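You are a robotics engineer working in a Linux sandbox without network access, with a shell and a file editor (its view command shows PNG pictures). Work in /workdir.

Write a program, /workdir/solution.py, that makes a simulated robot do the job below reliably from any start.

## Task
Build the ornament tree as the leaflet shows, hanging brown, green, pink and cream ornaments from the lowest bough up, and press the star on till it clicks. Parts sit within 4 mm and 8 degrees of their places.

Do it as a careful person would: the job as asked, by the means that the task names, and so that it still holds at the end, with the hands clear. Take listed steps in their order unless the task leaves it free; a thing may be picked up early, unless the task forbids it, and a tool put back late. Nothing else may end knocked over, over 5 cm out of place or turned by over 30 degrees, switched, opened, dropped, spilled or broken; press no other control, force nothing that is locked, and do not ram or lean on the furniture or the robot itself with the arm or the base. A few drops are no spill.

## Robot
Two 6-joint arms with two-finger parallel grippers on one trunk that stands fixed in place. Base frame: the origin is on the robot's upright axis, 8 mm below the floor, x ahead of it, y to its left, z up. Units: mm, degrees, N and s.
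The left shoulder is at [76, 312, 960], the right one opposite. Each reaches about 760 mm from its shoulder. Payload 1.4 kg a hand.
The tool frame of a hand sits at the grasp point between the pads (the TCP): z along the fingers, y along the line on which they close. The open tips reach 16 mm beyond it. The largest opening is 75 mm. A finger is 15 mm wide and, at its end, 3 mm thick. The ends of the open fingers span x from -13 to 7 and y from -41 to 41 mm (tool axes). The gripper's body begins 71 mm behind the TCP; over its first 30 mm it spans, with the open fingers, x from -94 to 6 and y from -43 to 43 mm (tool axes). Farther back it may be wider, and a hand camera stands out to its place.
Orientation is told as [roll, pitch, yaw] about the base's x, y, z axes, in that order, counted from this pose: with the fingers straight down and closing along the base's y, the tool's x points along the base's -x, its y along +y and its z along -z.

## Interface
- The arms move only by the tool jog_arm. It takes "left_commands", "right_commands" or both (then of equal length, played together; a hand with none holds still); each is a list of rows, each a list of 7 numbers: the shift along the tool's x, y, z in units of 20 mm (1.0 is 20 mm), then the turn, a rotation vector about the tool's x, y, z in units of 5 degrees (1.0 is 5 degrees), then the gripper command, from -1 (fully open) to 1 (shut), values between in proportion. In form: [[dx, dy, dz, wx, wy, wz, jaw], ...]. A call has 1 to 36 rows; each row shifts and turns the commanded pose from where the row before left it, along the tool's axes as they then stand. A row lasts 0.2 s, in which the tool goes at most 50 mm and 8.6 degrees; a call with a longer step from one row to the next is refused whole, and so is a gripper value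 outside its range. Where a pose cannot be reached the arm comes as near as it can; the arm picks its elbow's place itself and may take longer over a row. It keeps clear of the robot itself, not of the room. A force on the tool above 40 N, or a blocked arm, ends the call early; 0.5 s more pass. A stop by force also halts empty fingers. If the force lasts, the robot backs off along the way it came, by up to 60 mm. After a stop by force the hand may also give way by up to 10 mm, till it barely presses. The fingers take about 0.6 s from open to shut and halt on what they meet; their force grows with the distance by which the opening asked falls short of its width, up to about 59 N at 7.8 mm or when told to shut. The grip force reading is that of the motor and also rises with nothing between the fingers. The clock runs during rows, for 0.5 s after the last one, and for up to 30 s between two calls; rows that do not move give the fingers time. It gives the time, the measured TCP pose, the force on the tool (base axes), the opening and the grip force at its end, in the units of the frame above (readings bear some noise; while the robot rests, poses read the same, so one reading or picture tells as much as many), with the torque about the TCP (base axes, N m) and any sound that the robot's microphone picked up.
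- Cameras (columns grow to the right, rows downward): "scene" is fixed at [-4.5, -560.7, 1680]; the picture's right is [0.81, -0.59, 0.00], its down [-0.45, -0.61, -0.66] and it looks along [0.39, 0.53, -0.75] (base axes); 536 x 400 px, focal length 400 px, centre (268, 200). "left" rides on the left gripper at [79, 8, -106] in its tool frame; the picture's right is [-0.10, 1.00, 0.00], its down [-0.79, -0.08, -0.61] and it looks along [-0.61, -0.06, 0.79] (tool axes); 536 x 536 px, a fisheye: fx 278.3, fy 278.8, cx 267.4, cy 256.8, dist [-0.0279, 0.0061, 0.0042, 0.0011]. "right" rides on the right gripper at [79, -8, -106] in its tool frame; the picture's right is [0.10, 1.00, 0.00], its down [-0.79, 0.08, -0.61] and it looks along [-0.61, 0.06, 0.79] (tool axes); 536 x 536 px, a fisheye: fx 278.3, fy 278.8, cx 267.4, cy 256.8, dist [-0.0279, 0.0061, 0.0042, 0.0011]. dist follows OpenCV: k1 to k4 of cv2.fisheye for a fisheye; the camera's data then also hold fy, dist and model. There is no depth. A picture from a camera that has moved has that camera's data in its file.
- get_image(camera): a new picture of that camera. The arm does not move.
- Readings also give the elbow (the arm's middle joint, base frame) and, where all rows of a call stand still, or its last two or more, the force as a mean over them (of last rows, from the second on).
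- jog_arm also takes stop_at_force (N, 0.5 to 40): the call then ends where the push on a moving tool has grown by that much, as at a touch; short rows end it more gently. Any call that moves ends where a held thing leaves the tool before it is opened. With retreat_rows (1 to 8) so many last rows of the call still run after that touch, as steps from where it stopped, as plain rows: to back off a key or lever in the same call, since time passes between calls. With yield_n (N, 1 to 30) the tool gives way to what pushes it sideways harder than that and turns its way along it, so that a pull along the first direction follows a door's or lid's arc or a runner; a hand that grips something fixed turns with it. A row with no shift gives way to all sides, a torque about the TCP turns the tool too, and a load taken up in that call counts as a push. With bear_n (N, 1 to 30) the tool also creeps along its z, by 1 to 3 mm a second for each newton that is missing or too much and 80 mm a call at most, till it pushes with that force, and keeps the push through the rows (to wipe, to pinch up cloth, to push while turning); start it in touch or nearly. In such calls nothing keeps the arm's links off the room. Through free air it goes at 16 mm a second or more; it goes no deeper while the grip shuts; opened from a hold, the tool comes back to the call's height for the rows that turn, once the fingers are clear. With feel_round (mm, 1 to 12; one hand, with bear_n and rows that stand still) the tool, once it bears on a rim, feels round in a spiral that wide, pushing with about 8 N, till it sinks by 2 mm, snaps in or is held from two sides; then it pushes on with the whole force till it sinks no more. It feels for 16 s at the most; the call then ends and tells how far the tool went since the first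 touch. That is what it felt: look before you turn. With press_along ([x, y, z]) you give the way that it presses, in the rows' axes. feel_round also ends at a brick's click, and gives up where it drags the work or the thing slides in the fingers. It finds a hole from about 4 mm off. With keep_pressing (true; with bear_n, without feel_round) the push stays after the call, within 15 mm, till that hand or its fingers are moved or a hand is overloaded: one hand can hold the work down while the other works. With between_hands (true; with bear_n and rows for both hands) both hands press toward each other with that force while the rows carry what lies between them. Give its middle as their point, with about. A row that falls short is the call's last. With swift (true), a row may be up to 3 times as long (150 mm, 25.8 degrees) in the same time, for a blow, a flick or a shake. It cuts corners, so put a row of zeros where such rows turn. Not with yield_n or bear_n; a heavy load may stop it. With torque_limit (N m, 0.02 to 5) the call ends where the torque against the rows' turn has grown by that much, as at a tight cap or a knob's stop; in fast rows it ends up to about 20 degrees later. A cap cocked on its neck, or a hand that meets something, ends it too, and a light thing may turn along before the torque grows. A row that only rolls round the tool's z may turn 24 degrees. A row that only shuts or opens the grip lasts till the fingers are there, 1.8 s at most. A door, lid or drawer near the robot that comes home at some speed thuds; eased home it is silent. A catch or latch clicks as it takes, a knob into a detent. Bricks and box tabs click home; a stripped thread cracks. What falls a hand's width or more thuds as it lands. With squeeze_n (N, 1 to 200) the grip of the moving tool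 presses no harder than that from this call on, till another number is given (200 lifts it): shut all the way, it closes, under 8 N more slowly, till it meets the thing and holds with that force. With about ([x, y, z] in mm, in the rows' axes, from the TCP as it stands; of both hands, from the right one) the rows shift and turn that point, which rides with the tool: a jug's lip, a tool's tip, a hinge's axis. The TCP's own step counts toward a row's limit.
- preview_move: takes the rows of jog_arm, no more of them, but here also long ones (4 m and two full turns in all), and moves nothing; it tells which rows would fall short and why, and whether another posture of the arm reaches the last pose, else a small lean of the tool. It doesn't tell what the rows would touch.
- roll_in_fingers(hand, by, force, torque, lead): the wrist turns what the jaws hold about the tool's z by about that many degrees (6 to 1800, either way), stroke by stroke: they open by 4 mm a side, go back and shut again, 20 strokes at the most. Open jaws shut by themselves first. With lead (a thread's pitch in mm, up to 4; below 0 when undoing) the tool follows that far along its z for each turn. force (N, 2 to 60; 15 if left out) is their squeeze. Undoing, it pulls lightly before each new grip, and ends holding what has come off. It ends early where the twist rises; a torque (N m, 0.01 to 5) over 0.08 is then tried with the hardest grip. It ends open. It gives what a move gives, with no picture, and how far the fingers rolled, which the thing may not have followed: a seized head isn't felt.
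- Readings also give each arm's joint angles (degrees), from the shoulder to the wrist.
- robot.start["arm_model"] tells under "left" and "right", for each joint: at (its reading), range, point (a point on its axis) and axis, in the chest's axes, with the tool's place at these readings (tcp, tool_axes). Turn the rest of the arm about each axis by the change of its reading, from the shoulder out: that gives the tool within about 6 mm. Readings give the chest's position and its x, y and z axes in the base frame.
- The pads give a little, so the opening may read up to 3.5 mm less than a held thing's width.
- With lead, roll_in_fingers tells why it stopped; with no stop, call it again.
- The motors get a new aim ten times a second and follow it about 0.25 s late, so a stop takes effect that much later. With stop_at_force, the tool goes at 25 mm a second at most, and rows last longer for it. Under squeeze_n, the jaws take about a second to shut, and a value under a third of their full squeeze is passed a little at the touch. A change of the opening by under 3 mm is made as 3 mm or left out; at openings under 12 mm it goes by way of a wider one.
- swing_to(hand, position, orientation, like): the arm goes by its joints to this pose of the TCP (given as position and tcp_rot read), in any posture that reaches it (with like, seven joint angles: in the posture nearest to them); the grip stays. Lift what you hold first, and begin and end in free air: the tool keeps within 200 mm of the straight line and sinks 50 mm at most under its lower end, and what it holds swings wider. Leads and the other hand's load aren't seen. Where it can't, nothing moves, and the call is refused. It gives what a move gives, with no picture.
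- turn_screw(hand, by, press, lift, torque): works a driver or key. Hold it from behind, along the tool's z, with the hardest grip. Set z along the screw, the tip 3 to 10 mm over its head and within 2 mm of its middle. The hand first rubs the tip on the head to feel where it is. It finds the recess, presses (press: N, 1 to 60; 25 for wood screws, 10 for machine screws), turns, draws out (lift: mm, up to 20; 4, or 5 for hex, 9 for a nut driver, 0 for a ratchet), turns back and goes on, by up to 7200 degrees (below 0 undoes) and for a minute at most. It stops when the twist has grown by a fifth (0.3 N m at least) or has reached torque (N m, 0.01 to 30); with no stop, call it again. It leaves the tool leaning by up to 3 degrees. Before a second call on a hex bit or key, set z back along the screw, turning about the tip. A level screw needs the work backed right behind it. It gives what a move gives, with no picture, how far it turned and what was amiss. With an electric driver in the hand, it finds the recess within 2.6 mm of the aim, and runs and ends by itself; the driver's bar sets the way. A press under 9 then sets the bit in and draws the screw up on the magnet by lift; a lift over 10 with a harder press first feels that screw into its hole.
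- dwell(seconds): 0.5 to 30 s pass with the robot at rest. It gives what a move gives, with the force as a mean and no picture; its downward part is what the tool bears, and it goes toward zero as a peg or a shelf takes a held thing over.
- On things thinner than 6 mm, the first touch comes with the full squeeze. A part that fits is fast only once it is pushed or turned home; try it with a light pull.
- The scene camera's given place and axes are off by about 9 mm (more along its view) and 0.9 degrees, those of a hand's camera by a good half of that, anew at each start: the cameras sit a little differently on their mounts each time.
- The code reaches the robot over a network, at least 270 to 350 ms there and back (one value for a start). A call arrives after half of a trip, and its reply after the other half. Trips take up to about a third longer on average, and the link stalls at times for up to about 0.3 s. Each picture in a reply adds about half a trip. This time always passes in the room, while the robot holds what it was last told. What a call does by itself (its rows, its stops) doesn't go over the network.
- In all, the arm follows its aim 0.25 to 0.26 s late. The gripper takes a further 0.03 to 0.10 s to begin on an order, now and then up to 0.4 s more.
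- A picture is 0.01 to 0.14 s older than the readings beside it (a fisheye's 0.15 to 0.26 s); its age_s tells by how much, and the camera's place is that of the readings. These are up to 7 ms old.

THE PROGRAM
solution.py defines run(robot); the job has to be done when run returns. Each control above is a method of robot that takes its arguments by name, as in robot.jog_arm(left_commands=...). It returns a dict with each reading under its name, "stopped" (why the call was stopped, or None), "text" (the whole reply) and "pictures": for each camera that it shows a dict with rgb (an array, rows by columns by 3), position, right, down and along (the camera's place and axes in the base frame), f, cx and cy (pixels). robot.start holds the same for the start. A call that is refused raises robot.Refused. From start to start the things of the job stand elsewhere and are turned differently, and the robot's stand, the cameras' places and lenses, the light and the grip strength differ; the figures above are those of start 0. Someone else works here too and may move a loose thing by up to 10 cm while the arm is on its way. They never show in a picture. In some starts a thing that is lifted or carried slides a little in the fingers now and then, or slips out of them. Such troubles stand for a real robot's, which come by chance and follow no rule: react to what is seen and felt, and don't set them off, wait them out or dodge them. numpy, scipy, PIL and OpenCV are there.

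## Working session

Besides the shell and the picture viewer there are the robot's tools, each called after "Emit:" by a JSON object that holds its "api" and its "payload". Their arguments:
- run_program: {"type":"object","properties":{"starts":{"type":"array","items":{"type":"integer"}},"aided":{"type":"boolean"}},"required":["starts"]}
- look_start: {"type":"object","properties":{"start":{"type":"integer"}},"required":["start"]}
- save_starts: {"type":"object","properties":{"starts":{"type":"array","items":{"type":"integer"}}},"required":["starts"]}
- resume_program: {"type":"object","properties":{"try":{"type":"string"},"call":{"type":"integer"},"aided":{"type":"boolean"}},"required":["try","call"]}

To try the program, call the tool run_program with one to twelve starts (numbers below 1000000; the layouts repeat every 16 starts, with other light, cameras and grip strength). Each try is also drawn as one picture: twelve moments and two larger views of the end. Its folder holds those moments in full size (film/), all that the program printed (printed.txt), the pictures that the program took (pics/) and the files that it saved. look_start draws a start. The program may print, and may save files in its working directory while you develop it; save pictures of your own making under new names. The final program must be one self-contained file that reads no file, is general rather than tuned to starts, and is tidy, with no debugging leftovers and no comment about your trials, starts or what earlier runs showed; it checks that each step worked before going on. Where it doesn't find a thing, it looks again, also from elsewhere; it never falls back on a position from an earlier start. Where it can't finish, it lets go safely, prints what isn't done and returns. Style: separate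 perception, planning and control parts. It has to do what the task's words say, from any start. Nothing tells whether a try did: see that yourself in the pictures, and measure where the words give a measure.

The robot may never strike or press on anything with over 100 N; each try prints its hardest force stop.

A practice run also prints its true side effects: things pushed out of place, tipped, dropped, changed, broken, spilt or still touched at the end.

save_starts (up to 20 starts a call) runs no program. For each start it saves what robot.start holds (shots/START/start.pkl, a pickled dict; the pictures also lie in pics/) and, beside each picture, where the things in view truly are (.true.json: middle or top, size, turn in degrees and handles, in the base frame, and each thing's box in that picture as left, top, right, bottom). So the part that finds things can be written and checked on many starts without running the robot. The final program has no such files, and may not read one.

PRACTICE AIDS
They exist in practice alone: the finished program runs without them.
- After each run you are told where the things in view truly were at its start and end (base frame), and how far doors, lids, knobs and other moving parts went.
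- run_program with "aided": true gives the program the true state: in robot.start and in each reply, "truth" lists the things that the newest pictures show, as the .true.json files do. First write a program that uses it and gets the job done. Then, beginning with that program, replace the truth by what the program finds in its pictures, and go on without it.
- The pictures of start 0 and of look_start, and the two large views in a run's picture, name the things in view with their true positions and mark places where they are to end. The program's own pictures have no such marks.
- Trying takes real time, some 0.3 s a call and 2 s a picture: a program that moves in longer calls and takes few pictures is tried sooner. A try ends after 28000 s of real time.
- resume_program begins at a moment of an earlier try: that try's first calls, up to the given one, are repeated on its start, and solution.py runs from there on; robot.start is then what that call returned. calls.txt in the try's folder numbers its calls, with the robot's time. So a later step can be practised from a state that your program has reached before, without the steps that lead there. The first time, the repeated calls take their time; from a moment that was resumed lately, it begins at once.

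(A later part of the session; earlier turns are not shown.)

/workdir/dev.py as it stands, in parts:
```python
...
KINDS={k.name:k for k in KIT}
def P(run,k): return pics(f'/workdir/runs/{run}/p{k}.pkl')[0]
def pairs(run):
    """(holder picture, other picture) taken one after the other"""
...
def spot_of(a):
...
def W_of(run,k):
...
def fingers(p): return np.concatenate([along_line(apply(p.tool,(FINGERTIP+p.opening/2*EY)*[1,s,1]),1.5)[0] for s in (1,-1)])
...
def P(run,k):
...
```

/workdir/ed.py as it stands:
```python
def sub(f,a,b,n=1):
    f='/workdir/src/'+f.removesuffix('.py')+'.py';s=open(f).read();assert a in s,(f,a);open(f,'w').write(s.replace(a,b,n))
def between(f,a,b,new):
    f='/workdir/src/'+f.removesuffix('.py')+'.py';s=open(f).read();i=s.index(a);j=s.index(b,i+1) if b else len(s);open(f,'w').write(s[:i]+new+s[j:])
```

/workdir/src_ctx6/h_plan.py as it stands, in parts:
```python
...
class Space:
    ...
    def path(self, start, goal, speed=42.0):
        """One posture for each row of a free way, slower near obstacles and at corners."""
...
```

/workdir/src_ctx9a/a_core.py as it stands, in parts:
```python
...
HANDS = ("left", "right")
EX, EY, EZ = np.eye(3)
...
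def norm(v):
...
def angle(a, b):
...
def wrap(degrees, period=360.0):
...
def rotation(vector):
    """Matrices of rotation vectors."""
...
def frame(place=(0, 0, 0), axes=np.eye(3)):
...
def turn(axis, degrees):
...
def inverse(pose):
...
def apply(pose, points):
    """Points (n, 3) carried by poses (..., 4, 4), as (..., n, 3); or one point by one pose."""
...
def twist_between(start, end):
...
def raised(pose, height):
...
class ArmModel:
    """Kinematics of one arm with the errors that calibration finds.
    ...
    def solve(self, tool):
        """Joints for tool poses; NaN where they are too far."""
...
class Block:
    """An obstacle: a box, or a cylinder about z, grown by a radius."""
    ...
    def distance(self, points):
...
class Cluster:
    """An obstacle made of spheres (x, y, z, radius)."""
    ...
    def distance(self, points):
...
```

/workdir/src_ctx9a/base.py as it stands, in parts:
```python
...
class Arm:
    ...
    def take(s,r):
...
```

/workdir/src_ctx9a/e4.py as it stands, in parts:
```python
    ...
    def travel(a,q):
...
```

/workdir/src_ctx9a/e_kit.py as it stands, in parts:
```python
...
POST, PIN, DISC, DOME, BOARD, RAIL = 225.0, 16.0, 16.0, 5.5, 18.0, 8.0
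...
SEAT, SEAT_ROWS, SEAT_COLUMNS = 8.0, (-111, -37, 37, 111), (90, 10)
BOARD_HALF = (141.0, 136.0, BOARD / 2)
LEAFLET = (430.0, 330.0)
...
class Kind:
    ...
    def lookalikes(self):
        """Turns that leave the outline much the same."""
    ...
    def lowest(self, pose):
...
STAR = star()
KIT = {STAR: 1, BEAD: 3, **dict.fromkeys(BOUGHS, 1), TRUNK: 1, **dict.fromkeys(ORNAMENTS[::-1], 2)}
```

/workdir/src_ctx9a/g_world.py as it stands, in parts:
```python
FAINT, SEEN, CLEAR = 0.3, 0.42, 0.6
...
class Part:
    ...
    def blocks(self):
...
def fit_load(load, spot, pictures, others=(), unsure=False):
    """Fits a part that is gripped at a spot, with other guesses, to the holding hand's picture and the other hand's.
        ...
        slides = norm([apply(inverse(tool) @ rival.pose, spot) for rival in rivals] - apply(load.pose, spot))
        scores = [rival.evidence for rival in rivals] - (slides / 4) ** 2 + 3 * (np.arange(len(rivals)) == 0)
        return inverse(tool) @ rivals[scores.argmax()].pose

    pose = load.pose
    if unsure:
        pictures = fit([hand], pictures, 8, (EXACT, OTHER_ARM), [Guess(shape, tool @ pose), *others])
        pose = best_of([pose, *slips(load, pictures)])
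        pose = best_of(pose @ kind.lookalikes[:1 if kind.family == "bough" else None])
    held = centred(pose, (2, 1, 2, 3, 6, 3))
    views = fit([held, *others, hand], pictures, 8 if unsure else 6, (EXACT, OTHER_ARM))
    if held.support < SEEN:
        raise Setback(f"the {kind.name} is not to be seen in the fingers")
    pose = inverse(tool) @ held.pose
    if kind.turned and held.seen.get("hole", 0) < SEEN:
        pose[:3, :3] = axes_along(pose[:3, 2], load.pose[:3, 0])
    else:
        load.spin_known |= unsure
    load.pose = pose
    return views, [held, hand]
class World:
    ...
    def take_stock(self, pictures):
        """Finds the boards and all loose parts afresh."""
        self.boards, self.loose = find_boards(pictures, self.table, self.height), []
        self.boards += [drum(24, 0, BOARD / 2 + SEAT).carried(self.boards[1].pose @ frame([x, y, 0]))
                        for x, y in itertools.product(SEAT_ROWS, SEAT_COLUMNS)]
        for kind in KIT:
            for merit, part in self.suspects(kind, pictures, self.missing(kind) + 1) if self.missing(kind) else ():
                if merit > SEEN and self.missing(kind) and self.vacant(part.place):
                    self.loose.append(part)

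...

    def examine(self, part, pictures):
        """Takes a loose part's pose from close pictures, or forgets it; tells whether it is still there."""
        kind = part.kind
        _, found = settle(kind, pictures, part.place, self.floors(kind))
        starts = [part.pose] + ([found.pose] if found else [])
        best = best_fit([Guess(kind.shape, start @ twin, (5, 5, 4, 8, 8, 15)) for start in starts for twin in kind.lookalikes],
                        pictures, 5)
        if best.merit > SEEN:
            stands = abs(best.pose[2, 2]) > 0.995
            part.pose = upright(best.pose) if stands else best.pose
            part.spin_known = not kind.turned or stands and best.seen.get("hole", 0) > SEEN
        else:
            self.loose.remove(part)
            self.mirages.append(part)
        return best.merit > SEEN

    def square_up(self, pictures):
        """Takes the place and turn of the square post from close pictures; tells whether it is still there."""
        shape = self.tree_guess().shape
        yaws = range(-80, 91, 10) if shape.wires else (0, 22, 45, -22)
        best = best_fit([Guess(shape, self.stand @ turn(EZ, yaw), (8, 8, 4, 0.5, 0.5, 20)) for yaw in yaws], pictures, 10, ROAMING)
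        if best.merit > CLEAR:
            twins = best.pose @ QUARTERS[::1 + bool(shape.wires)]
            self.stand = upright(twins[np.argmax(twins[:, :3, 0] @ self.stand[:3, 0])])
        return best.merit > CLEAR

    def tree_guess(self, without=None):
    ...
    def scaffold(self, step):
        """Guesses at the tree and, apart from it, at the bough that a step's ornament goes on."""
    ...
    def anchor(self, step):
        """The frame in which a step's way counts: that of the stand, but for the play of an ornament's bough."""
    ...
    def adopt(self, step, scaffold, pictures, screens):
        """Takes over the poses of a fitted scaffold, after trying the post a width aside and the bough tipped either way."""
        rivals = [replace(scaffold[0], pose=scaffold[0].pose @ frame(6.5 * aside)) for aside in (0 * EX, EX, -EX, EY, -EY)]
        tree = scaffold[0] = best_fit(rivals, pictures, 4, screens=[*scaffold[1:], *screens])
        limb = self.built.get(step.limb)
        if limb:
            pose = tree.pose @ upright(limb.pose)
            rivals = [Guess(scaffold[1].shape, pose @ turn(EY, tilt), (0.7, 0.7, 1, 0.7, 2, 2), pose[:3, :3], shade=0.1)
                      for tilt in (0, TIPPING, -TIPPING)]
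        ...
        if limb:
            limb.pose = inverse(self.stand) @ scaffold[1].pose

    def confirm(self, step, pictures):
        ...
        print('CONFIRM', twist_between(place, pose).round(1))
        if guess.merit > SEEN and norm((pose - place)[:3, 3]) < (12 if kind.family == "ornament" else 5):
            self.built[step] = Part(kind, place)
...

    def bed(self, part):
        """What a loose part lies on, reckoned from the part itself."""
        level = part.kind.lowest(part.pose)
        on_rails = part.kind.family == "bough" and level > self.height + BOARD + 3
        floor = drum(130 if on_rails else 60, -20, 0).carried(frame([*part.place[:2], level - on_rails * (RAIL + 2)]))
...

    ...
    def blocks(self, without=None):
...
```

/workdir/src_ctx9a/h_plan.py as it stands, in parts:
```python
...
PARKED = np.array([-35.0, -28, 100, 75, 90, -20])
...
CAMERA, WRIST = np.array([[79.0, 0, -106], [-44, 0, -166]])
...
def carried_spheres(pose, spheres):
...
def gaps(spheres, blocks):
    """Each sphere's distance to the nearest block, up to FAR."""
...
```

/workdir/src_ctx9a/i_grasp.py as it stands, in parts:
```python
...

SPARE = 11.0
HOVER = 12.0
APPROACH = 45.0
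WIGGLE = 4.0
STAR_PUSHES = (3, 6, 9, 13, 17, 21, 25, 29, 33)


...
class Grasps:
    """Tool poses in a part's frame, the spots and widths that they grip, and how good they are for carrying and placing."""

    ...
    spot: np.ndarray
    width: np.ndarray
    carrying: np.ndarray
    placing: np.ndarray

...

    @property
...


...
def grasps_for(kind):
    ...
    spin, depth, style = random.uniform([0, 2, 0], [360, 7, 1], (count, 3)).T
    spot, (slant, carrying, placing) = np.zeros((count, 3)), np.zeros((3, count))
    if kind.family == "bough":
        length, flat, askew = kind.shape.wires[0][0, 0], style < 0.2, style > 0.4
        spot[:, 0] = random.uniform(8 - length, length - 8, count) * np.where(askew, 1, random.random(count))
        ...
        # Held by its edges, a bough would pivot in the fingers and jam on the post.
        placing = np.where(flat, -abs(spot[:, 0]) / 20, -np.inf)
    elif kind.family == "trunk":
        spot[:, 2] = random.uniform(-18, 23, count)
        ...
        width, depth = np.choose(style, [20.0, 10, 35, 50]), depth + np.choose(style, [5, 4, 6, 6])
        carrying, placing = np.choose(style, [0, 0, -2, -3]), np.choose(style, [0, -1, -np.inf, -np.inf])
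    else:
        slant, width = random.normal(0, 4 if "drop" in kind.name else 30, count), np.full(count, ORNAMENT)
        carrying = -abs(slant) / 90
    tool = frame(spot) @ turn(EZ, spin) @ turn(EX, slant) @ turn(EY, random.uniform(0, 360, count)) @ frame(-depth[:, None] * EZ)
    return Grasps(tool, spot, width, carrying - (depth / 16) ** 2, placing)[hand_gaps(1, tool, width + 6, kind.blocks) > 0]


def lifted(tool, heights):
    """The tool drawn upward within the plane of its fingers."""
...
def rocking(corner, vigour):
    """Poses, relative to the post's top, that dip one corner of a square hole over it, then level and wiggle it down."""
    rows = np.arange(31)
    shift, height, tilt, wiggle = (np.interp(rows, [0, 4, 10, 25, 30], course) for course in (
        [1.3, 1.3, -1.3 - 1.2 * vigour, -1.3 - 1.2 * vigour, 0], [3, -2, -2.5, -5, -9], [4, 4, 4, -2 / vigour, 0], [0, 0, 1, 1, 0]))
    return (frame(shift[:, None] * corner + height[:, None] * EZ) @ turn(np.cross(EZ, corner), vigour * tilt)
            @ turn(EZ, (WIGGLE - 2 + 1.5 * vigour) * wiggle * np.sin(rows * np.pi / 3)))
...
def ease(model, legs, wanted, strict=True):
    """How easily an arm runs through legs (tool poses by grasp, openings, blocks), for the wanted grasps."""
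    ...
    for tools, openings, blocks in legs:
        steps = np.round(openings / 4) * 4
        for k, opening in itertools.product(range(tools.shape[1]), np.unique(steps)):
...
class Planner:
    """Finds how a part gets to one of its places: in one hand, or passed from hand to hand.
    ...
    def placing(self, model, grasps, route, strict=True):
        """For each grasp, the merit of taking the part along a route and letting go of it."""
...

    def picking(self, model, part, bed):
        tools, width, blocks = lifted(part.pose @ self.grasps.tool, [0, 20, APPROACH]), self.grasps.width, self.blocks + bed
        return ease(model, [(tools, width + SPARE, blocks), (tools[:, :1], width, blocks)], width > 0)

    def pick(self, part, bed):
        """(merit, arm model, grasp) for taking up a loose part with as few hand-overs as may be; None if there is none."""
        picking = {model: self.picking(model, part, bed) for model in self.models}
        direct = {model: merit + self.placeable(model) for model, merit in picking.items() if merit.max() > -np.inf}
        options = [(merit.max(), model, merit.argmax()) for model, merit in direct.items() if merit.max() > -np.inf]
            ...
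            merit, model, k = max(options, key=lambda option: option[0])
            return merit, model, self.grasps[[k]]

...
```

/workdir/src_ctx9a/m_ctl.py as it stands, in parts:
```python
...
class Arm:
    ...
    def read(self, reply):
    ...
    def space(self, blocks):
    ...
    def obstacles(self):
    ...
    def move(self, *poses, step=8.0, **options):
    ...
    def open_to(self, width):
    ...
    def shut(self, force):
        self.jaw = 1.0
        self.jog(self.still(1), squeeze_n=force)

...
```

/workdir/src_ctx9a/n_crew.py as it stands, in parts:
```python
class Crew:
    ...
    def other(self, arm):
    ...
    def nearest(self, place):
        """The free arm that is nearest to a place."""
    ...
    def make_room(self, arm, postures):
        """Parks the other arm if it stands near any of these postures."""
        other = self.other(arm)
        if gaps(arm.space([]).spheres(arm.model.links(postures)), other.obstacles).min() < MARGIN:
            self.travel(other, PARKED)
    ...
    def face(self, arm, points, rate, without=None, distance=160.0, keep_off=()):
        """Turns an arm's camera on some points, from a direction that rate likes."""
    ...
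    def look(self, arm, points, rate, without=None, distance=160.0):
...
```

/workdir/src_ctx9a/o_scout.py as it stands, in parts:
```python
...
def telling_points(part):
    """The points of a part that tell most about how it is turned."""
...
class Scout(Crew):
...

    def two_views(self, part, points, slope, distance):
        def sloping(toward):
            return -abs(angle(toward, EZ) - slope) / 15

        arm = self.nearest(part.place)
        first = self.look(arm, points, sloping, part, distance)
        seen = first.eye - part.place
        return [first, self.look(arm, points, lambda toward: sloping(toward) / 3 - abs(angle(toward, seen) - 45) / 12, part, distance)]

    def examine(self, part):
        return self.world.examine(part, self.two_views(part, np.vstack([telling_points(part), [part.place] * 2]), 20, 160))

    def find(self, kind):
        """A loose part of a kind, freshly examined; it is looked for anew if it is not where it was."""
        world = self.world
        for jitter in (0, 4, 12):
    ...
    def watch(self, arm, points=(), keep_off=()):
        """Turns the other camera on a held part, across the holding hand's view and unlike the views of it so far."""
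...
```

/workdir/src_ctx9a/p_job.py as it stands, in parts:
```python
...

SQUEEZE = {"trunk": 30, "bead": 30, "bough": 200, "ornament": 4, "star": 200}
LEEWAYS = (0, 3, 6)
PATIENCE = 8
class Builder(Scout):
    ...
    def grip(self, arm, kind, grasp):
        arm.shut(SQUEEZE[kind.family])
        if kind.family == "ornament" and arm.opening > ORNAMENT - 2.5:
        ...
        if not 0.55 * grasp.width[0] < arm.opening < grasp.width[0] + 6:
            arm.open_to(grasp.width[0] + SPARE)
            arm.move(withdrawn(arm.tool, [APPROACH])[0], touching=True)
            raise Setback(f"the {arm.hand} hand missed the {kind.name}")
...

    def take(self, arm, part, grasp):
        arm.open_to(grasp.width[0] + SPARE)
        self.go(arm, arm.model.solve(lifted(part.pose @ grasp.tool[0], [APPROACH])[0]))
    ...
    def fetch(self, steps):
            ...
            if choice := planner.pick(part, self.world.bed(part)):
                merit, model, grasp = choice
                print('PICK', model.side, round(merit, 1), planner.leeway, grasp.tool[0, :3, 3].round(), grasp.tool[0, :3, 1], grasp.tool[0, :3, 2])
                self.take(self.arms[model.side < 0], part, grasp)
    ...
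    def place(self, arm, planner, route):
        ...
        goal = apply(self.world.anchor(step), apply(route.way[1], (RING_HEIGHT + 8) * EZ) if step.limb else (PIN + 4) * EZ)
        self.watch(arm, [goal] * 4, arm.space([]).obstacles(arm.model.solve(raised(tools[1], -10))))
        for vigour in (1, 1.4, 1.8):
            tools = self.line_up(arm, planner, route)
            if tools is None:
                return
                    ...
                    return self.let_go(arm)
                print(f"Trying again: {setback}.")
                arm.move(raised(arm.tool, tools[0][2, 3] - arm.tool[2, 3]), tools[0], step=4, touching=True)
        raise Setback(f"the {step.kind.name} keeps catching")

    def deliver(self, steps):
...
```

View /workdir/v/a.png

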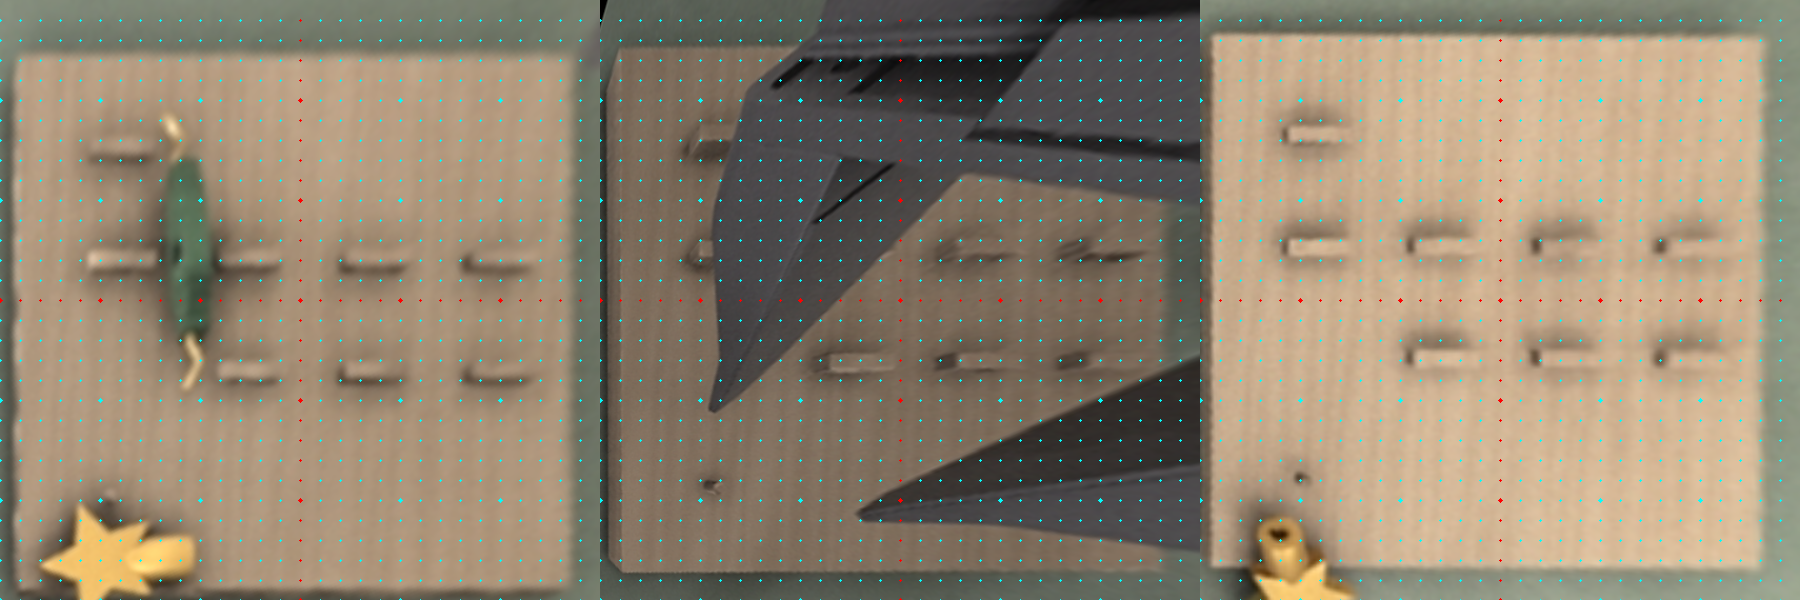

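```bash
cd /workdir && cat > /tmp/e.py <<'E'
from ed import *
# entry
sub('i_grasp','[1.3, 1.3, -1.3 - 1.2 * vigour, -1.3 - 1.2 * vigour, 0]','[4, 4, -3, -3, 0]')
sub('i_grasp','frame(shift[:, None] * corner + height','frame(np.sqrt(vigour) * shift[:, None] * corner + height')
sub('i_grasp','np.interp(rows, [0, 4, 10, 25, 30], course)','np.interp(rows, [0, 4, 12, 27, 32], course)')
sub('i_grasp','rows = np.arange(31)','rows = np.arange(33)')
# force by grasp
sub('i_grasp','''the spots and widths that they grip, and how good they are for carrying and placing."""''','''the spots, widths and forces of their grips, and their merits for carrying and placing."""''')
sub('i_grasp','''    width: np.ndarray
''','''    width: np.ndarray
    force: np.ndarray
''')
sub('i_grasp','''    spot, (slant, carrying, placing) = np.zeros((count, 3)), np.zeros((3, count))
''','''    spot, (slant, carrying, placing) = np.zeros((count, 3)), np.zeros((3, count))
    approach, force = random.uniform(0, 360, count), np.full(count, 30.0)
''')
sub('i_grasp','turn(EY, random.uniform(0, 360, count)) @ frame(-depth','turn(EY, approach) @ frame(-depth')
sub('i_grasp','''        placing = np.where(flat, -abs(spot[:, 0]) / 20, -np.inf)
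''','''        placing, force = np.where(flat, -abs(spot[:, 0]) / 20, -np.inf), np.where(askew, 25, FIRMEST)
''')
sub('i_grasp','''np.choose(style, [0, -1, -np.inf, -np.inf])
''','''np.choose(style, [0, -1, -np.inf, -np.inf])
        # Pinched hard or aslant by its rim, the star would spring out of the fingers.
        carrying, force = carrying - (style > 1) * abs(wrap(approach - 90, 180)) / 15, np.where(style > 1, 7, FIRMEST)
''')
sub('i_grasp','''        carrying = -abs(slant) / 90
''','''        carrying, force = -abs(slant) / 90, np.full(count, 4.0)
''')
sub('i_grasp','Grasps(tool, spot, width, carrying','Grasps(tool, spot, width, force, carrying')
sub('i_grasp','WIGGLE = 4.0\n','WIGGLE = 4.0\nFIRMEST = 200.0\n')
sub('p_job','SQUEEZE = {"trunk": 30, "bead": 30, "bough": 200, "ornament": 4, "star": 200}\n','')
between('p_job','        arm.shut(SQUEEZE[kind.family])','            arm.open_to(grasp.width[0] + SPARE)','''        soft, width = kind.family == "ornament", grasp.width[0]
        arm.shut(grasp.force[0])
        if soft and arm.opening > width - 2.5:
            arm.shut(grasp.force[0] + 2)
        if not 0.55 * width < arm.opening < (width - 0.5 if soft else width + 6):
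''')
sub('p_job','''            arm.open_to(grasp.width[0] + SPARE)
            arm.move(withdrawn''','''            arm.open_to(width + SPARE)
            arm.move(withdrawn''')
sub('m_ctl','squeeze_n=force)','squeeze_n=float(force))')
# flip
sub('g_world','kind.lookalikes[:1 if kind.family == "bough" else None]','kind.lookalikes[::2 if kind.family == "bough" else 1]')
between('o_scout','    def two_views(','    def examine(','''    def two_views(self, part, points, slope, distance):
        """Pictures of a part from two directions; a bough is seen from its sides, where its hooks tell up from down."""
        def broadside(toward):
            return -4 * abs(toward @ part.pose[:3, 0]) * (part.kind.family == "bough")

        def aside(toward, direction, degrees):
            return -abs(angle(toward, direction) - degrees) / 15

        arm = self.nearest(part.place)
        first = self.look(arm, points, lambda toward: broadside(toward) + aside(toward, EZ, slope), part, distance)
        second = self.look(arm, points, lambda toward: broadside(toward) + aside(toward, EZ, slope) / 3
                           + 1.25 * aside(toward, first.eye - part.place, 45), part, distance)
        return [first, second]

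''')
# limb on its axis
sub('g_world','''            limb.pose = inverse(self.stand) @ scaffold[1].pose
''','''            self.stand = frame(scaffold[1].pose[:3, 3] - apply(self.stand, limb.place)) @ self.stand
            limb.pose = inverse(self.stand) @ scaffold[1].pose
''')
sub('g_world','''        if best.merit > CLEAR:
            twins''','''        there = best.merit > (SEEN if shape.wires else CLEAR)
        if there:
            twins''')
sub('g_world','        return best.merit > CLEAR\n','        return there\n')
sub('g_world','''        if guess.merit > SEEN and norm((pose - place)[:3, 3]) < (12 if kind.family == "ornament" else 5):''',
'''        if guess.merit > SEEN and norm((pose - place)[:3, 3] / [12, 12, 12 if kind.family == "ornament" else 6]) < 1:''')
# rails
sub('e_kit','BOARD_HALF =','RAILS = [(x, y + dy, (BOARD + RAIL) / 2) for x, y in ((99, 0), (36, 0), (-27, 0), (-90, 55)) for dy in (28, -28)]\nBOARD_HALF =')
sub('g_world','''        for kind in KIT:
            for merit, part in self.suspects''','''        self.boards += [Block(self.boards[0].pose @ frame(place), (16, 4, RAIL / 2)) for place in RAILS]
        for kind in KIT:
            for merit, part in self.suspects''')
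sub('g_world','part.kind.family == "bough" and level > self.height + BOARD + 3','part.kind.family == "bough" and level > self.height + BOARD + 4 and part.pose[2, 2] > 0.95')
# watcher
sub('o_scout','''        other = self.other(arm)
        self.face(other, np.vstack([telling_points(held), *points]), rate, keep_off=keep_off)''','''        other, sight = self.other(arm), Cluster(np.linspace([*held.place, 15], [*apply(arm.tool, CAMERA), 0], 10))
        self.face(other, np.vstack([telling_points(held), *points]), rate, keep_off=[sight, *keep_off])''')
sub('p_job','''        self.watch(arm, [goal] * 4, arm.space([]).obstacles(arm.model.solve(raised(tools[1], -10))))
        for vigour in (1, 1.4, 1.8):
''','''        for vigour in (1, 1.4, 1.8):
            self.watch(arm, [goal] * 4, arm.space([]).obstacles(arm.model.solve(raised(tools[1], -10))))
''')
sub('p_job','''                print(f"Trying again: {setback}.")
                arm.move(raised''','''                print(f"Trying again: {setback}.")
                if isinstance(setback, Balk):
                    self.travel(self.other(arm), PARKED)
                arm.move(raised''')
E
PYTHONPATH=. python3 /tmp/e.py; grep -n "^def wrap" -A4 src/a_core.py; cat > /tmp/a.py <<'E'
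exec(open('dev.py').read())
from multiprocessing import Pool
def f(run):
    out=[];last=-9
    for a,b in pairs(run):
        K=KINDS[a.load[0]]
        if K.family=='bough':
            if a.n-last>2 or a.hand!=lh:
                r=[]
                for flip in (0,180):
                    L=Part(K,a.load[1]@turn(EX,flip))
                    try: v,(g,h)=fit_load(L,spot_of(a),[a,b],(),True);r.append(f"{'F' if (inverse(a.load[1])@L.pose)[2,2]<0 else '='}{g.seen.get('wire',0):.1f}")
                    except Setback: r.append('lost')
                out.append(f'{a.n}:'+'/'.join(r))
            last,lh=a.n,a.hand
    return run,out
with Pool(8) as p:
    for r in p.imap(f,[d[5:] for d in sorted(glob.glob('runs/023_*'))+sorted(glob.glob('runs/020_*'))]): print(r[0],*r[1],flush=True)
E
nproc; timeout 570 python3 /tmp/a.py
```

```text
53:def wrap(degrees, period=360.0):
54-    return (degrees + period / 2) % period - period / 2
55-
56-
57-def bearing(v):
2
023_start24 52:=0.7/=0.7 56:=0.9/=0.9 127:=0.9/=0.9 131:=0.8/=0.8 171:=0.8/=0.8 175:=0.9/=0.9
023_start25 44:F0.9/F0.9 48:F0.7/F0.7
023_start26 46:=0.7/=0.7 50:=0.9/=0.9 98:=0.9/=0.9 102:=0.8/=0.8 172:=0.8/=0.8 176:=0.9/=0.9 222:=0.9/=0.9 226:=0.9/=0.9
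023_start27 44:=0.8/=0.8 48:=0.8/=0.8 52:=0.8/=0.8 110:=1.0/=1.0 114:=0.7/=0.7 164:=0.9/=0.9 168:=0.9/=0.9 210:=0.9/=0.9 214:=0.9/=0.9
023_start29 44:=0.8/=0.8 48:=0.7/=0.7 100:=0.8/=0.8 104:=0.9/=0.9 150:=0.9/=0.9 154:=0.8/=0.8 219:=0.9/=0.9 223:=0.9/=0.9
023_start30 44:=0.9/=0.9 48:=0.8/=0.8 114:=0.9/=0.9 118:=0.9/=0.9 189:=0.9/=0.9 193:=0.9/=0.9 233:=0.9/=0.9 237:=0.9/=0.9
023_start31 50:F0.9/F0.9 54:F0.8/F0.8
023_start34 69:=0.9/=0.9 73:=0.9/=0.9 101:=0.8/=0.8 158:=0.9/=0.9 162:=0.9/=0.9 214:=0.9/=0.9 218:=0.9/=0.9 288:=0.9/=0.9 292:=0.9/=0.9
023_start60 56:=0.9/=0.9 60:=0.9/=0.9 104:=0.9/=0.9 108:=0.9/=0.9 177:=0.9/=0.9 181:=0.9/=0.9 257:=0.8/=0.8 261:=0.9/=0.9
020_start16 90:=0.8/=0.8 94:=0.9/=0.9 140:=0.9/F0.8 144:=0.8/=0.8 190:=0.9/=0.9 194:=0.9/=0.9 204:=0.7/=0.7 210:=0.9/=0.9 262:=0.9/=0.9 266:=0.8/=0.8 280:=0.8/=0.8
020_start17 46:=0.7/=0.7 50:=0.9/=0.9 90:=0.9/=0.9 94:=0.9/=0.9 152:=0.8/=0.8 156:=0.9/=0.9 204:=0.9/=0.9 208:=0.9/=0.9
020_start18 48:F0.4/F0.3 52:=0.8/=0.8 66:=0.9/=0.9 78:=0.2/=0.2 86:=0.7/=0.7
020_start19 50:=0.9/=0.9 54:=0.5/=0.5 96:=0.7/=0.7 100:=0.9/=0.9 142:=0.7/=0.7 146:=0.7/=0.7 196:=0.9/=0.9 200:=0.9/=0.9
020_start20 44:=0.9/=0.9 48:=0.9/=0.9 90:=0.9/=0.9 94:=0.8/=0.8 106:=0.9/=0.9 152:=0.9/=0.9 156:=0.9/=0.9 196:=0.9/=0.9 200:=0.9/=0.9
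020_start21 88:=0.7/=0.5 92:=0.5/=0.5 150:=0.8/=0.8 154:=0.9/=0.9 200:=0.9/=0.9 204:=0.9/=0.9 244:=0.9/=0.9 248:=0.9/=0.9
020_start22 60:=0.5/=0.5 64:=0.9/=0.9 116:=0.9/=0.9 120:=0.9/=0.9 164:=0.9/=0.9 168:=0.9/=0.9 208:=0.9/=0.9 212:=0.9/=0.8
020_start23 44:=0.8/=0.8 48:=0.8/=0.8 98:=0.8/=0.8 102:=0.9/=0.9 152:=0.9/=0.9 156:=0.9/=0.9 214:=0.9/=0.9 218:=0.9/=0.9 230:=0.9/=0.9 244:=0.9/=0.9
```

```bash
cd /workdir && cat > /tmp/a.py <<'E'
exec(open('dev.py').read())
SEEN=0.1
for run,k in (('023_start25',76),('023_start30',74),('023_start30',84),('023_start24',96)):
    a,b=P(run,k),P(run,k+1);K=KINDS[a.load[0]];W=W_of(run,2 if k<80 else 3);s=[s for s in W.stages[2] if s not in W.built][0]
    L=Part(K,a.load[1]);v,(g,h)=fit_load(L,spot_of(a),[a,b],W.scaffold(s),True);print(run,k,round(g.support,2),{m:round(x,2) for m,x in g.seen.items()},round(g.merit,2),twist_between(a.load[1],L.pose))
SEEN=0.42
rng=np.random.default_rng(0)
run='023_start24';W=W_of(run,13);K=KINDS['shortest bough'];part=[p for p in W.loose if p.kind is K][0]
W.boards += [Block(W.boards[0].pose @ frame(place), (16, 4, RAIL / 2)) for place in RAILS]
ps=[P(run,263),P(run,264)];part.pose=frame([349,579,764])@turn(EZ,90);W.examine(part,ps)
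M=[ArmModel(h,P(run,k).errors) for h,k in (('left',263),('right',112))];S=W.stages[-3]
Pl=Planner(M,{S[0]:W.stand},W.blocks(part),W.table,rng,0);print(Pl.pick(part,W.bed(part))[::2])
run='023_start29';W=W_of(run,16);part=[p for p in W.loose if p.kind is STAR][0];W.examine(part,[P(run,249),P(run,250)])
M=[ArmModel(h,next(P(run,k) for k in range(40,99) if P(run,k).hand==h).errors) for h in HANDS];S=W.stages[-1]
Pl=Planner(M,{S[0]:W.stand},W.blocks(part),W.table,rng,0);print(Pl.pick(part,W.bed(part))[::2]);m=Pl.picking(M[0],part,W.bed(part));print(np.unique(Pl.grasps.width[m>-99],return_counts=True), inverse(W.boards[0].pose)@part.pose)
E
timeout 570 python3 /tmp/a.py
```

```text
023_start25 76 0.41 {'brown': np.float64(0.56), 'wood': np.float64(0.17), 'wire': np.float64(0.32)} 0.37 [  0.56   0.88  -0.38 -23.54  -5.68 -20.12]
023_start30 74 0.41 {'brown': np.float64(0.44), 'wood': np.float64(0.31), 'wire': np.float64(0.39)} 0.39 [ 0.76  1.05 -0.25 -2.35  1.61  1.01]
023_start30 84 0.4 {'brown': np.float64(0.68), 'wood': np.float64(0.18), 'wire': np.float64(0.23)} 0.37 [ 0.1  -0.26  0.32 -4.07 -2.19 -4.8 ]
023_start24 96 0.31 {'brown': np.float64(0.08), 'wood': np.float64(0.29), 'wire': np.float64(0.5)} 0.3 [-0.02  0.33  0.01 -0.66  0.06 -0.41]
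(np.float64(-5.540268698625455), Grasps(tool=array([[[  1.  ,   0.  ,   0.02, -30.78],
        [  0.02,   0.  ,  -1.  ,   6.74],
        [ -0.  ,   1.  ,   0.  ,  -0.  ],
        [  0.  ,   0.  ,   0.  ,   1.  ]]]), spot=array([[-30.63,   0.  ,   0.  ]]), width=array([12.]), force=array([200.]), carrying=array([-0.56]), placing=array([-1.53])))
(np.float64(-10.191580193253525), Grasps(tool=array([[[  0.44,   0.81,   0.39, -12.03],
        [  0.66,  -0.  ,  -0.75,   9.02],
        [ -0.61,   0.59,  -0.54,  16.56],
        [  0.  ,   0.  ,   0.  ,   1.  ]]]), spot=array([[-7.35, -0.  , 10.11]]), width=array([35.]), force=array([7.]), carrying=array([-5.33]), placing=array([-inf])))
(array([35.]), array([31])) [[  -0.9    -0.43    0.11 -156.74]
 [   0.13   -0.01    0.99  -33.64]
 [  -0.42    0.9     0.06    8.25]
 [   0.      0.      0.      1.  ]]
```

```bash
cd /workdir && cat > /tmp/e.py <<'E'
from ed import *
sub('g_world','    if held.support < SEEN:','    if held.support < (FAINT + SEEN) / 2:')
sub('i_grasp','SPARE = 11.0\n','# By how much a hand opens wider than a part: as a rule, and in a tight corner.\nSPARE, TIGHT = 11.0, 6.0\n')
between('i_grasp','    def picking(','    def pick(','''    def picking(self, model, part, bed, grasps, spare):
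        """For each grasp, the merit of taking up a loose part with the hand opened wider than it by the spare."""
        tools, width, blocks = lifted(part.pose @ grasps.tool, [0, 20, APPROACH]), grasps.width, self.blocks + bed
        return ease(model, [(tools, width + spare, blocks), (tools[:, :1], width, blocks)], width > 0) - (SPARE - spare) / 3

''')
sub('i_grasp','''        picking = {model: self.picking(model, part, bed) for model in self.models}
''','''        spares = (SPARE, TIGHT)
        by_spare = {model: np.array([self.picking(model, part, bed, spare) for spare in spares]) for model in self.models}
        picking = {model: merits.max(0) for model, merits in by_spare.items()}
''')
sub('i_grasp','def picking(self, model, part, bed, grasps, spare)','def picking(self, model, part, bed, spare)')
sub('i_grasp','lifted(part.pose @ grasps.tool, [0, 20, APPROACH]), grasps.width','lifted(part.pose @ self.grasps.tool, [0, 20, APPROACH]), self.grasps.width')
sub('i_grasp','            return merit, model, self.grasps[[k]]','            return merit, model, self.grasps[[k]], spares[by_spare[model][:, k].argmax()]')
sub('i_grasp','"""(merit, arm model, grasp) for taking up a loose part with as few hand-overs as may be; None if there is none."""','"""(merit, arm model, grasp, spare) for taking up a loose part with as few hand-overs as may be; None if there is none."""')
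sub('i_grasp','steps = np.round(openings / 4) * 4','steps = np.round(openings / 2) * 2')
sub('p_job','''    def take(self, arm, part, grasp):
        arm.open_to(grasp.width[0] + SPARE)''','''    def take(self, arm, part, grasp, spare):
        arm.open_to(grasp.width[0] + spare)''')
sub('p_job','merit, model, grasp = choice','merit, model, grasp, spare = choice')
sub('p_job','part, grasp)\n                for','part, grasp, spare)\n                for')
sub('p_job',"planner.leeway, grasp.tool","planner.leeway, spare, grasp.width, grasp.tool")
E
PYTHONPATH=. python3 /tmp/e.py; cat > t30.py <<'E'
# can dropped parts be picked?
exec(open('dev.py').read())
rng=np.random.default_rng(int(sys.argv[1]));res={};FAM=sys.argv[2].split();t00=time.time()
runs=[d[5:] for d in sorted(glob.glob('runs/023_*'))+sorted(glob.glob('runs/020_*')) if os.path.exists(d+'/w15.pkl')]
while time.time()-t00<int(sys.argv[3]):
    run=rng.choice(runs);M=[ArmModel(h,next(P(run,k) for k in range(30,99) if P(run,k).hand==h).errors) for h in HANDS]
    k=rng.integers(1,17)
    if not os.path.exists(f'runs/{run}/w{k}.pkl'): continue
    W=W_of(run,k);W.boards+=[Block(W.boards[0].pose @ frame(place), (16, 4, RAIL / 2)) for place in RAILS]
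    S=next([s for s in st if s not in W.built] for st in W.stages if any(s not in W.built for s in st));K=S[0].kind
    if K.family[:2] not in FAM: continue
    for p in [p for p in W.loose if p.kind is K][:1]: W.loose.remove(p)
    B=[b for b in W.blocks() if b is not W.table]
    for _ in range(200):
        xy=rng.uniform([220,-350],[620,600]);on=min(b.distance(np.r_[xy,b.pose[2,3]][None])[0] for b in W.boards[:2])<0
        tilt={'ornament':rng.choice([0,70,101,124]),'bead':rng.choice([0,90,90]),'trunk':94.5,'bough':rng.choice([0,180,90],p=[.45,.45,.1]),'star':86}[K.family]
        spin={'bough':90,'star':90}.get(K.family,rng.uniform(0,180))
        pose=turn(EZ,rng.uniform(0,360))@turn(EY,tilt)@turn(EZ,spin);pose=frame([*xy,W.height+on*BOARD-K.lowest(pose)])@pose
        pts=np.c_[K.corners,np.zeros(len(K.corners))]
        free=lambda p:gaps(carried_spheres(raised(p,3),K.spheres),B).min()>-1.5 and gaps(carried_spheres(raised(p,3),pts),B).min()>0 and W.table.distance(np.r_[p[:2,3],W.height-5][None])[0]<0
        if free(pose):
            d=rotation(rng.uniform(0,360)*EZ)@EX*2
            for _ in range({'bough':8,'star':12}.get(K.family,40)*(not on)):
                if free(frame(d)@pose): pose=frame(d)@pose
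            break
    part=Part(K,pose);W.loose.append(part);t=time.time()
    for lee in (0,3,6):
        Pl=Planner(M,{s:W.anchor(s) for s in S},W.blocks(part),W.table,rng,lee);o=Pl.pick(part,W.bed(part))
        n=1 if o else sum((Pl.picking(m,part,W.bed(part),TIGHT)>-99).sum() for m in M)
        if o or not n: break
    res.setdefault(K.family,[]).append(('ok' if o[3]==SPARE else 'tight')+('*' if K is STAR and o[2].force[0]<10 else '') if o else 'noplan' if n else 'nograsp')
    if not o: print(run,k,K.name,pose[:3,3].round(),tilt,pose[:3,0].round(1),'on'*int(on),n,'stand',round(norm((pose-W.stand)[:2,3])),'board',round(min(b.distance(pose[None,:3,3])[0] for b in W.boards[:2])),'leaf',round(W.leaflet.distance(pose[None,:3,3])[0]),round(time.time()-t),flush=True)
for f,v in res.items(): print(f,{x:v.count(x) for x in set(v)})
E
(timeout 560 python3 t30.py 1 "or be" 480 > /tmp/o1.txt 2>&1 &) ; timeout 560 python3 t30.py 2 "bo st" 480; sleep 10; cat /tmp/o1.txt
```

```text
020_start22 5 long bough [602.  87. 747.] 0 [-1.   0.3  0. ]  0 stand 294 board 148 leaf 39 3
023_start60 9 short bough [ 597. -270.  763.] 0 [0.1 1.  0. ] on 0 stand 401 board 8 leaf 511 1
020_start20 13 shortest bough [299. 283. 750.] 90 [ 0.7 -0.7 -0. ]  0 stand 98 board 186 leaf 247 3
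023_start26 5 long bough [601. 180. 755.] 180 [-0.1 -1.   0. ]  0 stand 137 board 157 leaf 105 1
020_start16 5 long bough [238. 340. 751.] 0 [1.  0.1 0. ]  0 stand 204 board 45 leaf 365 2
020_start23 9 short bough [578. 574. 751.] 0 [-1.   0.3  0. ] on 0 stand 437 board 6 leaf 163 1
023_start34 5 long bough [ 577. -182.  739.] 0 [-0.7 -0.7  0. ]  0 stand 485 board 38 leaf 423 1
020_start22 9 short bough [579.  -7. 748.] 180 [-1.   0.3  0. ]  0 stand 321 board 103 leaf 135 2
023_start26 13 shortest bough [ 598. -203.  773.] 180 [ 0.3 -1.   0. ] on 0 stand 429 board 8 leaf 411 1
020_start22 1 longest bough [611. 126. 747.] 0 [-0.7  0.7  0. ]  0 stand 293 board 175 leaf 9 1
023_start29 5 long bough [414.  23. 743.] 0 [-1.   0.1  0. ]  0 stand 147 board 15 leaf 384 2
020_start17 5 long bough [607. 516. 750.] 0 [ 1.  -0.1  0. ]  0 stand 555 board 75 leaf 198 1
020_start23 13 shortest bough [ 597. -242.  751.] 0 [-0.9 -0.4  0. ] on 0 stand 388 board 7 leaf 358 1
023_start29 13 shortest bough [535. 223. 743.] 0 [1.  0.1 0. ]  0 stand 144 board 177 leaf 188 2
023_start34 1 longest bough [396. 439. 739.] 0 [1.  0.1 0. ]  0 stand 167 board 14 leaf 180 1
023_start30 13 shortest bough [460. 289. 748.] 180 [-0.7  0.7  0. ]  0 stand 125 board 58 leaf 126 2
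020_start19 9 short bough [ 596. -174.  740.] 0 [ 0.2 -1.   0. ]  0 stand 242 board 55 leaf 207 1
023_start34 5 long bough [500.  49. 757.] 0 [-0.1  1.   0. ] on 0 stand 243 board 7 leaf 226 3
020_start19 13 shortest bough [576. -56. 740.] 0 [ 0.1 -1.   0. ]  0 stand 145 board 160 leaf 139 3
023_start34 13 shortest bough [ 634. -171.  740.] 180 [0.1 1.  0. ]  0 stand 492 board 54 leaf 410 1
020_start22 5 long bough [585. 574. 747.] 0 [0.3 1.  0. ]  0 stand 453 board 132 leaf 63 1
020_start16 13 shortest bough [296. 232. 751.] 0 [-0.4 -0.9  0. ]  0 stand 103 board 154 leaf 323 6
023_start60 16 star [559. 233. 752.] 86 [-0.5  0.9 -0. ]  0 stand 104 board 136 leaf 147 1
bough {'tight': 2, 'ok': 95, 'nograsp': 22}
star {'ok*': 11, 'nograsp': 1, 'ok': 22}
023_start60 14 cream drop [559. 220. 774.] 124 [-0.8 -0.5 -0.3]  0 stand 91 board 150 leaf 150 1
023_start34 4 bead [ 594. -328.  749.] 90 [0.5 0.7 0.6]  0 stand 631 board 185 leaf 567 0
020_start20 10 pink drop [683. 405. 770.] 124 [ 0.4  0.5 -0.8]  0 stand 318 board 257 leaf 106 0
020_start20 4 bead [424. 118. 754.] 90 [ 0.4  0.3 -0.9]  1 stand 239 board 19 leaf 209 19
020_start20 7 green ball [643. 288. 760.] 70 [ 0.4 -0.9  0.2]  0 stand 281 board 196 leaf 60 0
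020_start21 6 green ball [ 323. -388.  768.] 70 [-0.2  0.7  0.7]  0 stand 515 board 118 leaf 721 0
020_start22 10 pink drop [177. 211. 763.] 70 [-0.8  0.3  0.6]  0 stand 154 board 146 leaf 403 1
020_start17 6 green ball [606.  56. 766.] 70 [-0.3  0.9  0.2]  0 stand 102 board 92 leaf 103 1
020_start22 12 bead [641. 442. 757.] 90 [ 0.  -0.5  0.8]  0 stand 393 board 197 leaf 74 0
023_start30 12 bead [ 622. -204.  757.] 90 [-0.8  0.6  0.2]  30 stand 474 board 73 leaf 381 39
020_start21 8 bead [621. 105. 762.] 90 [-0.2  0.6  0.8]  9 stand 209 board 160 leaf 164 36
```

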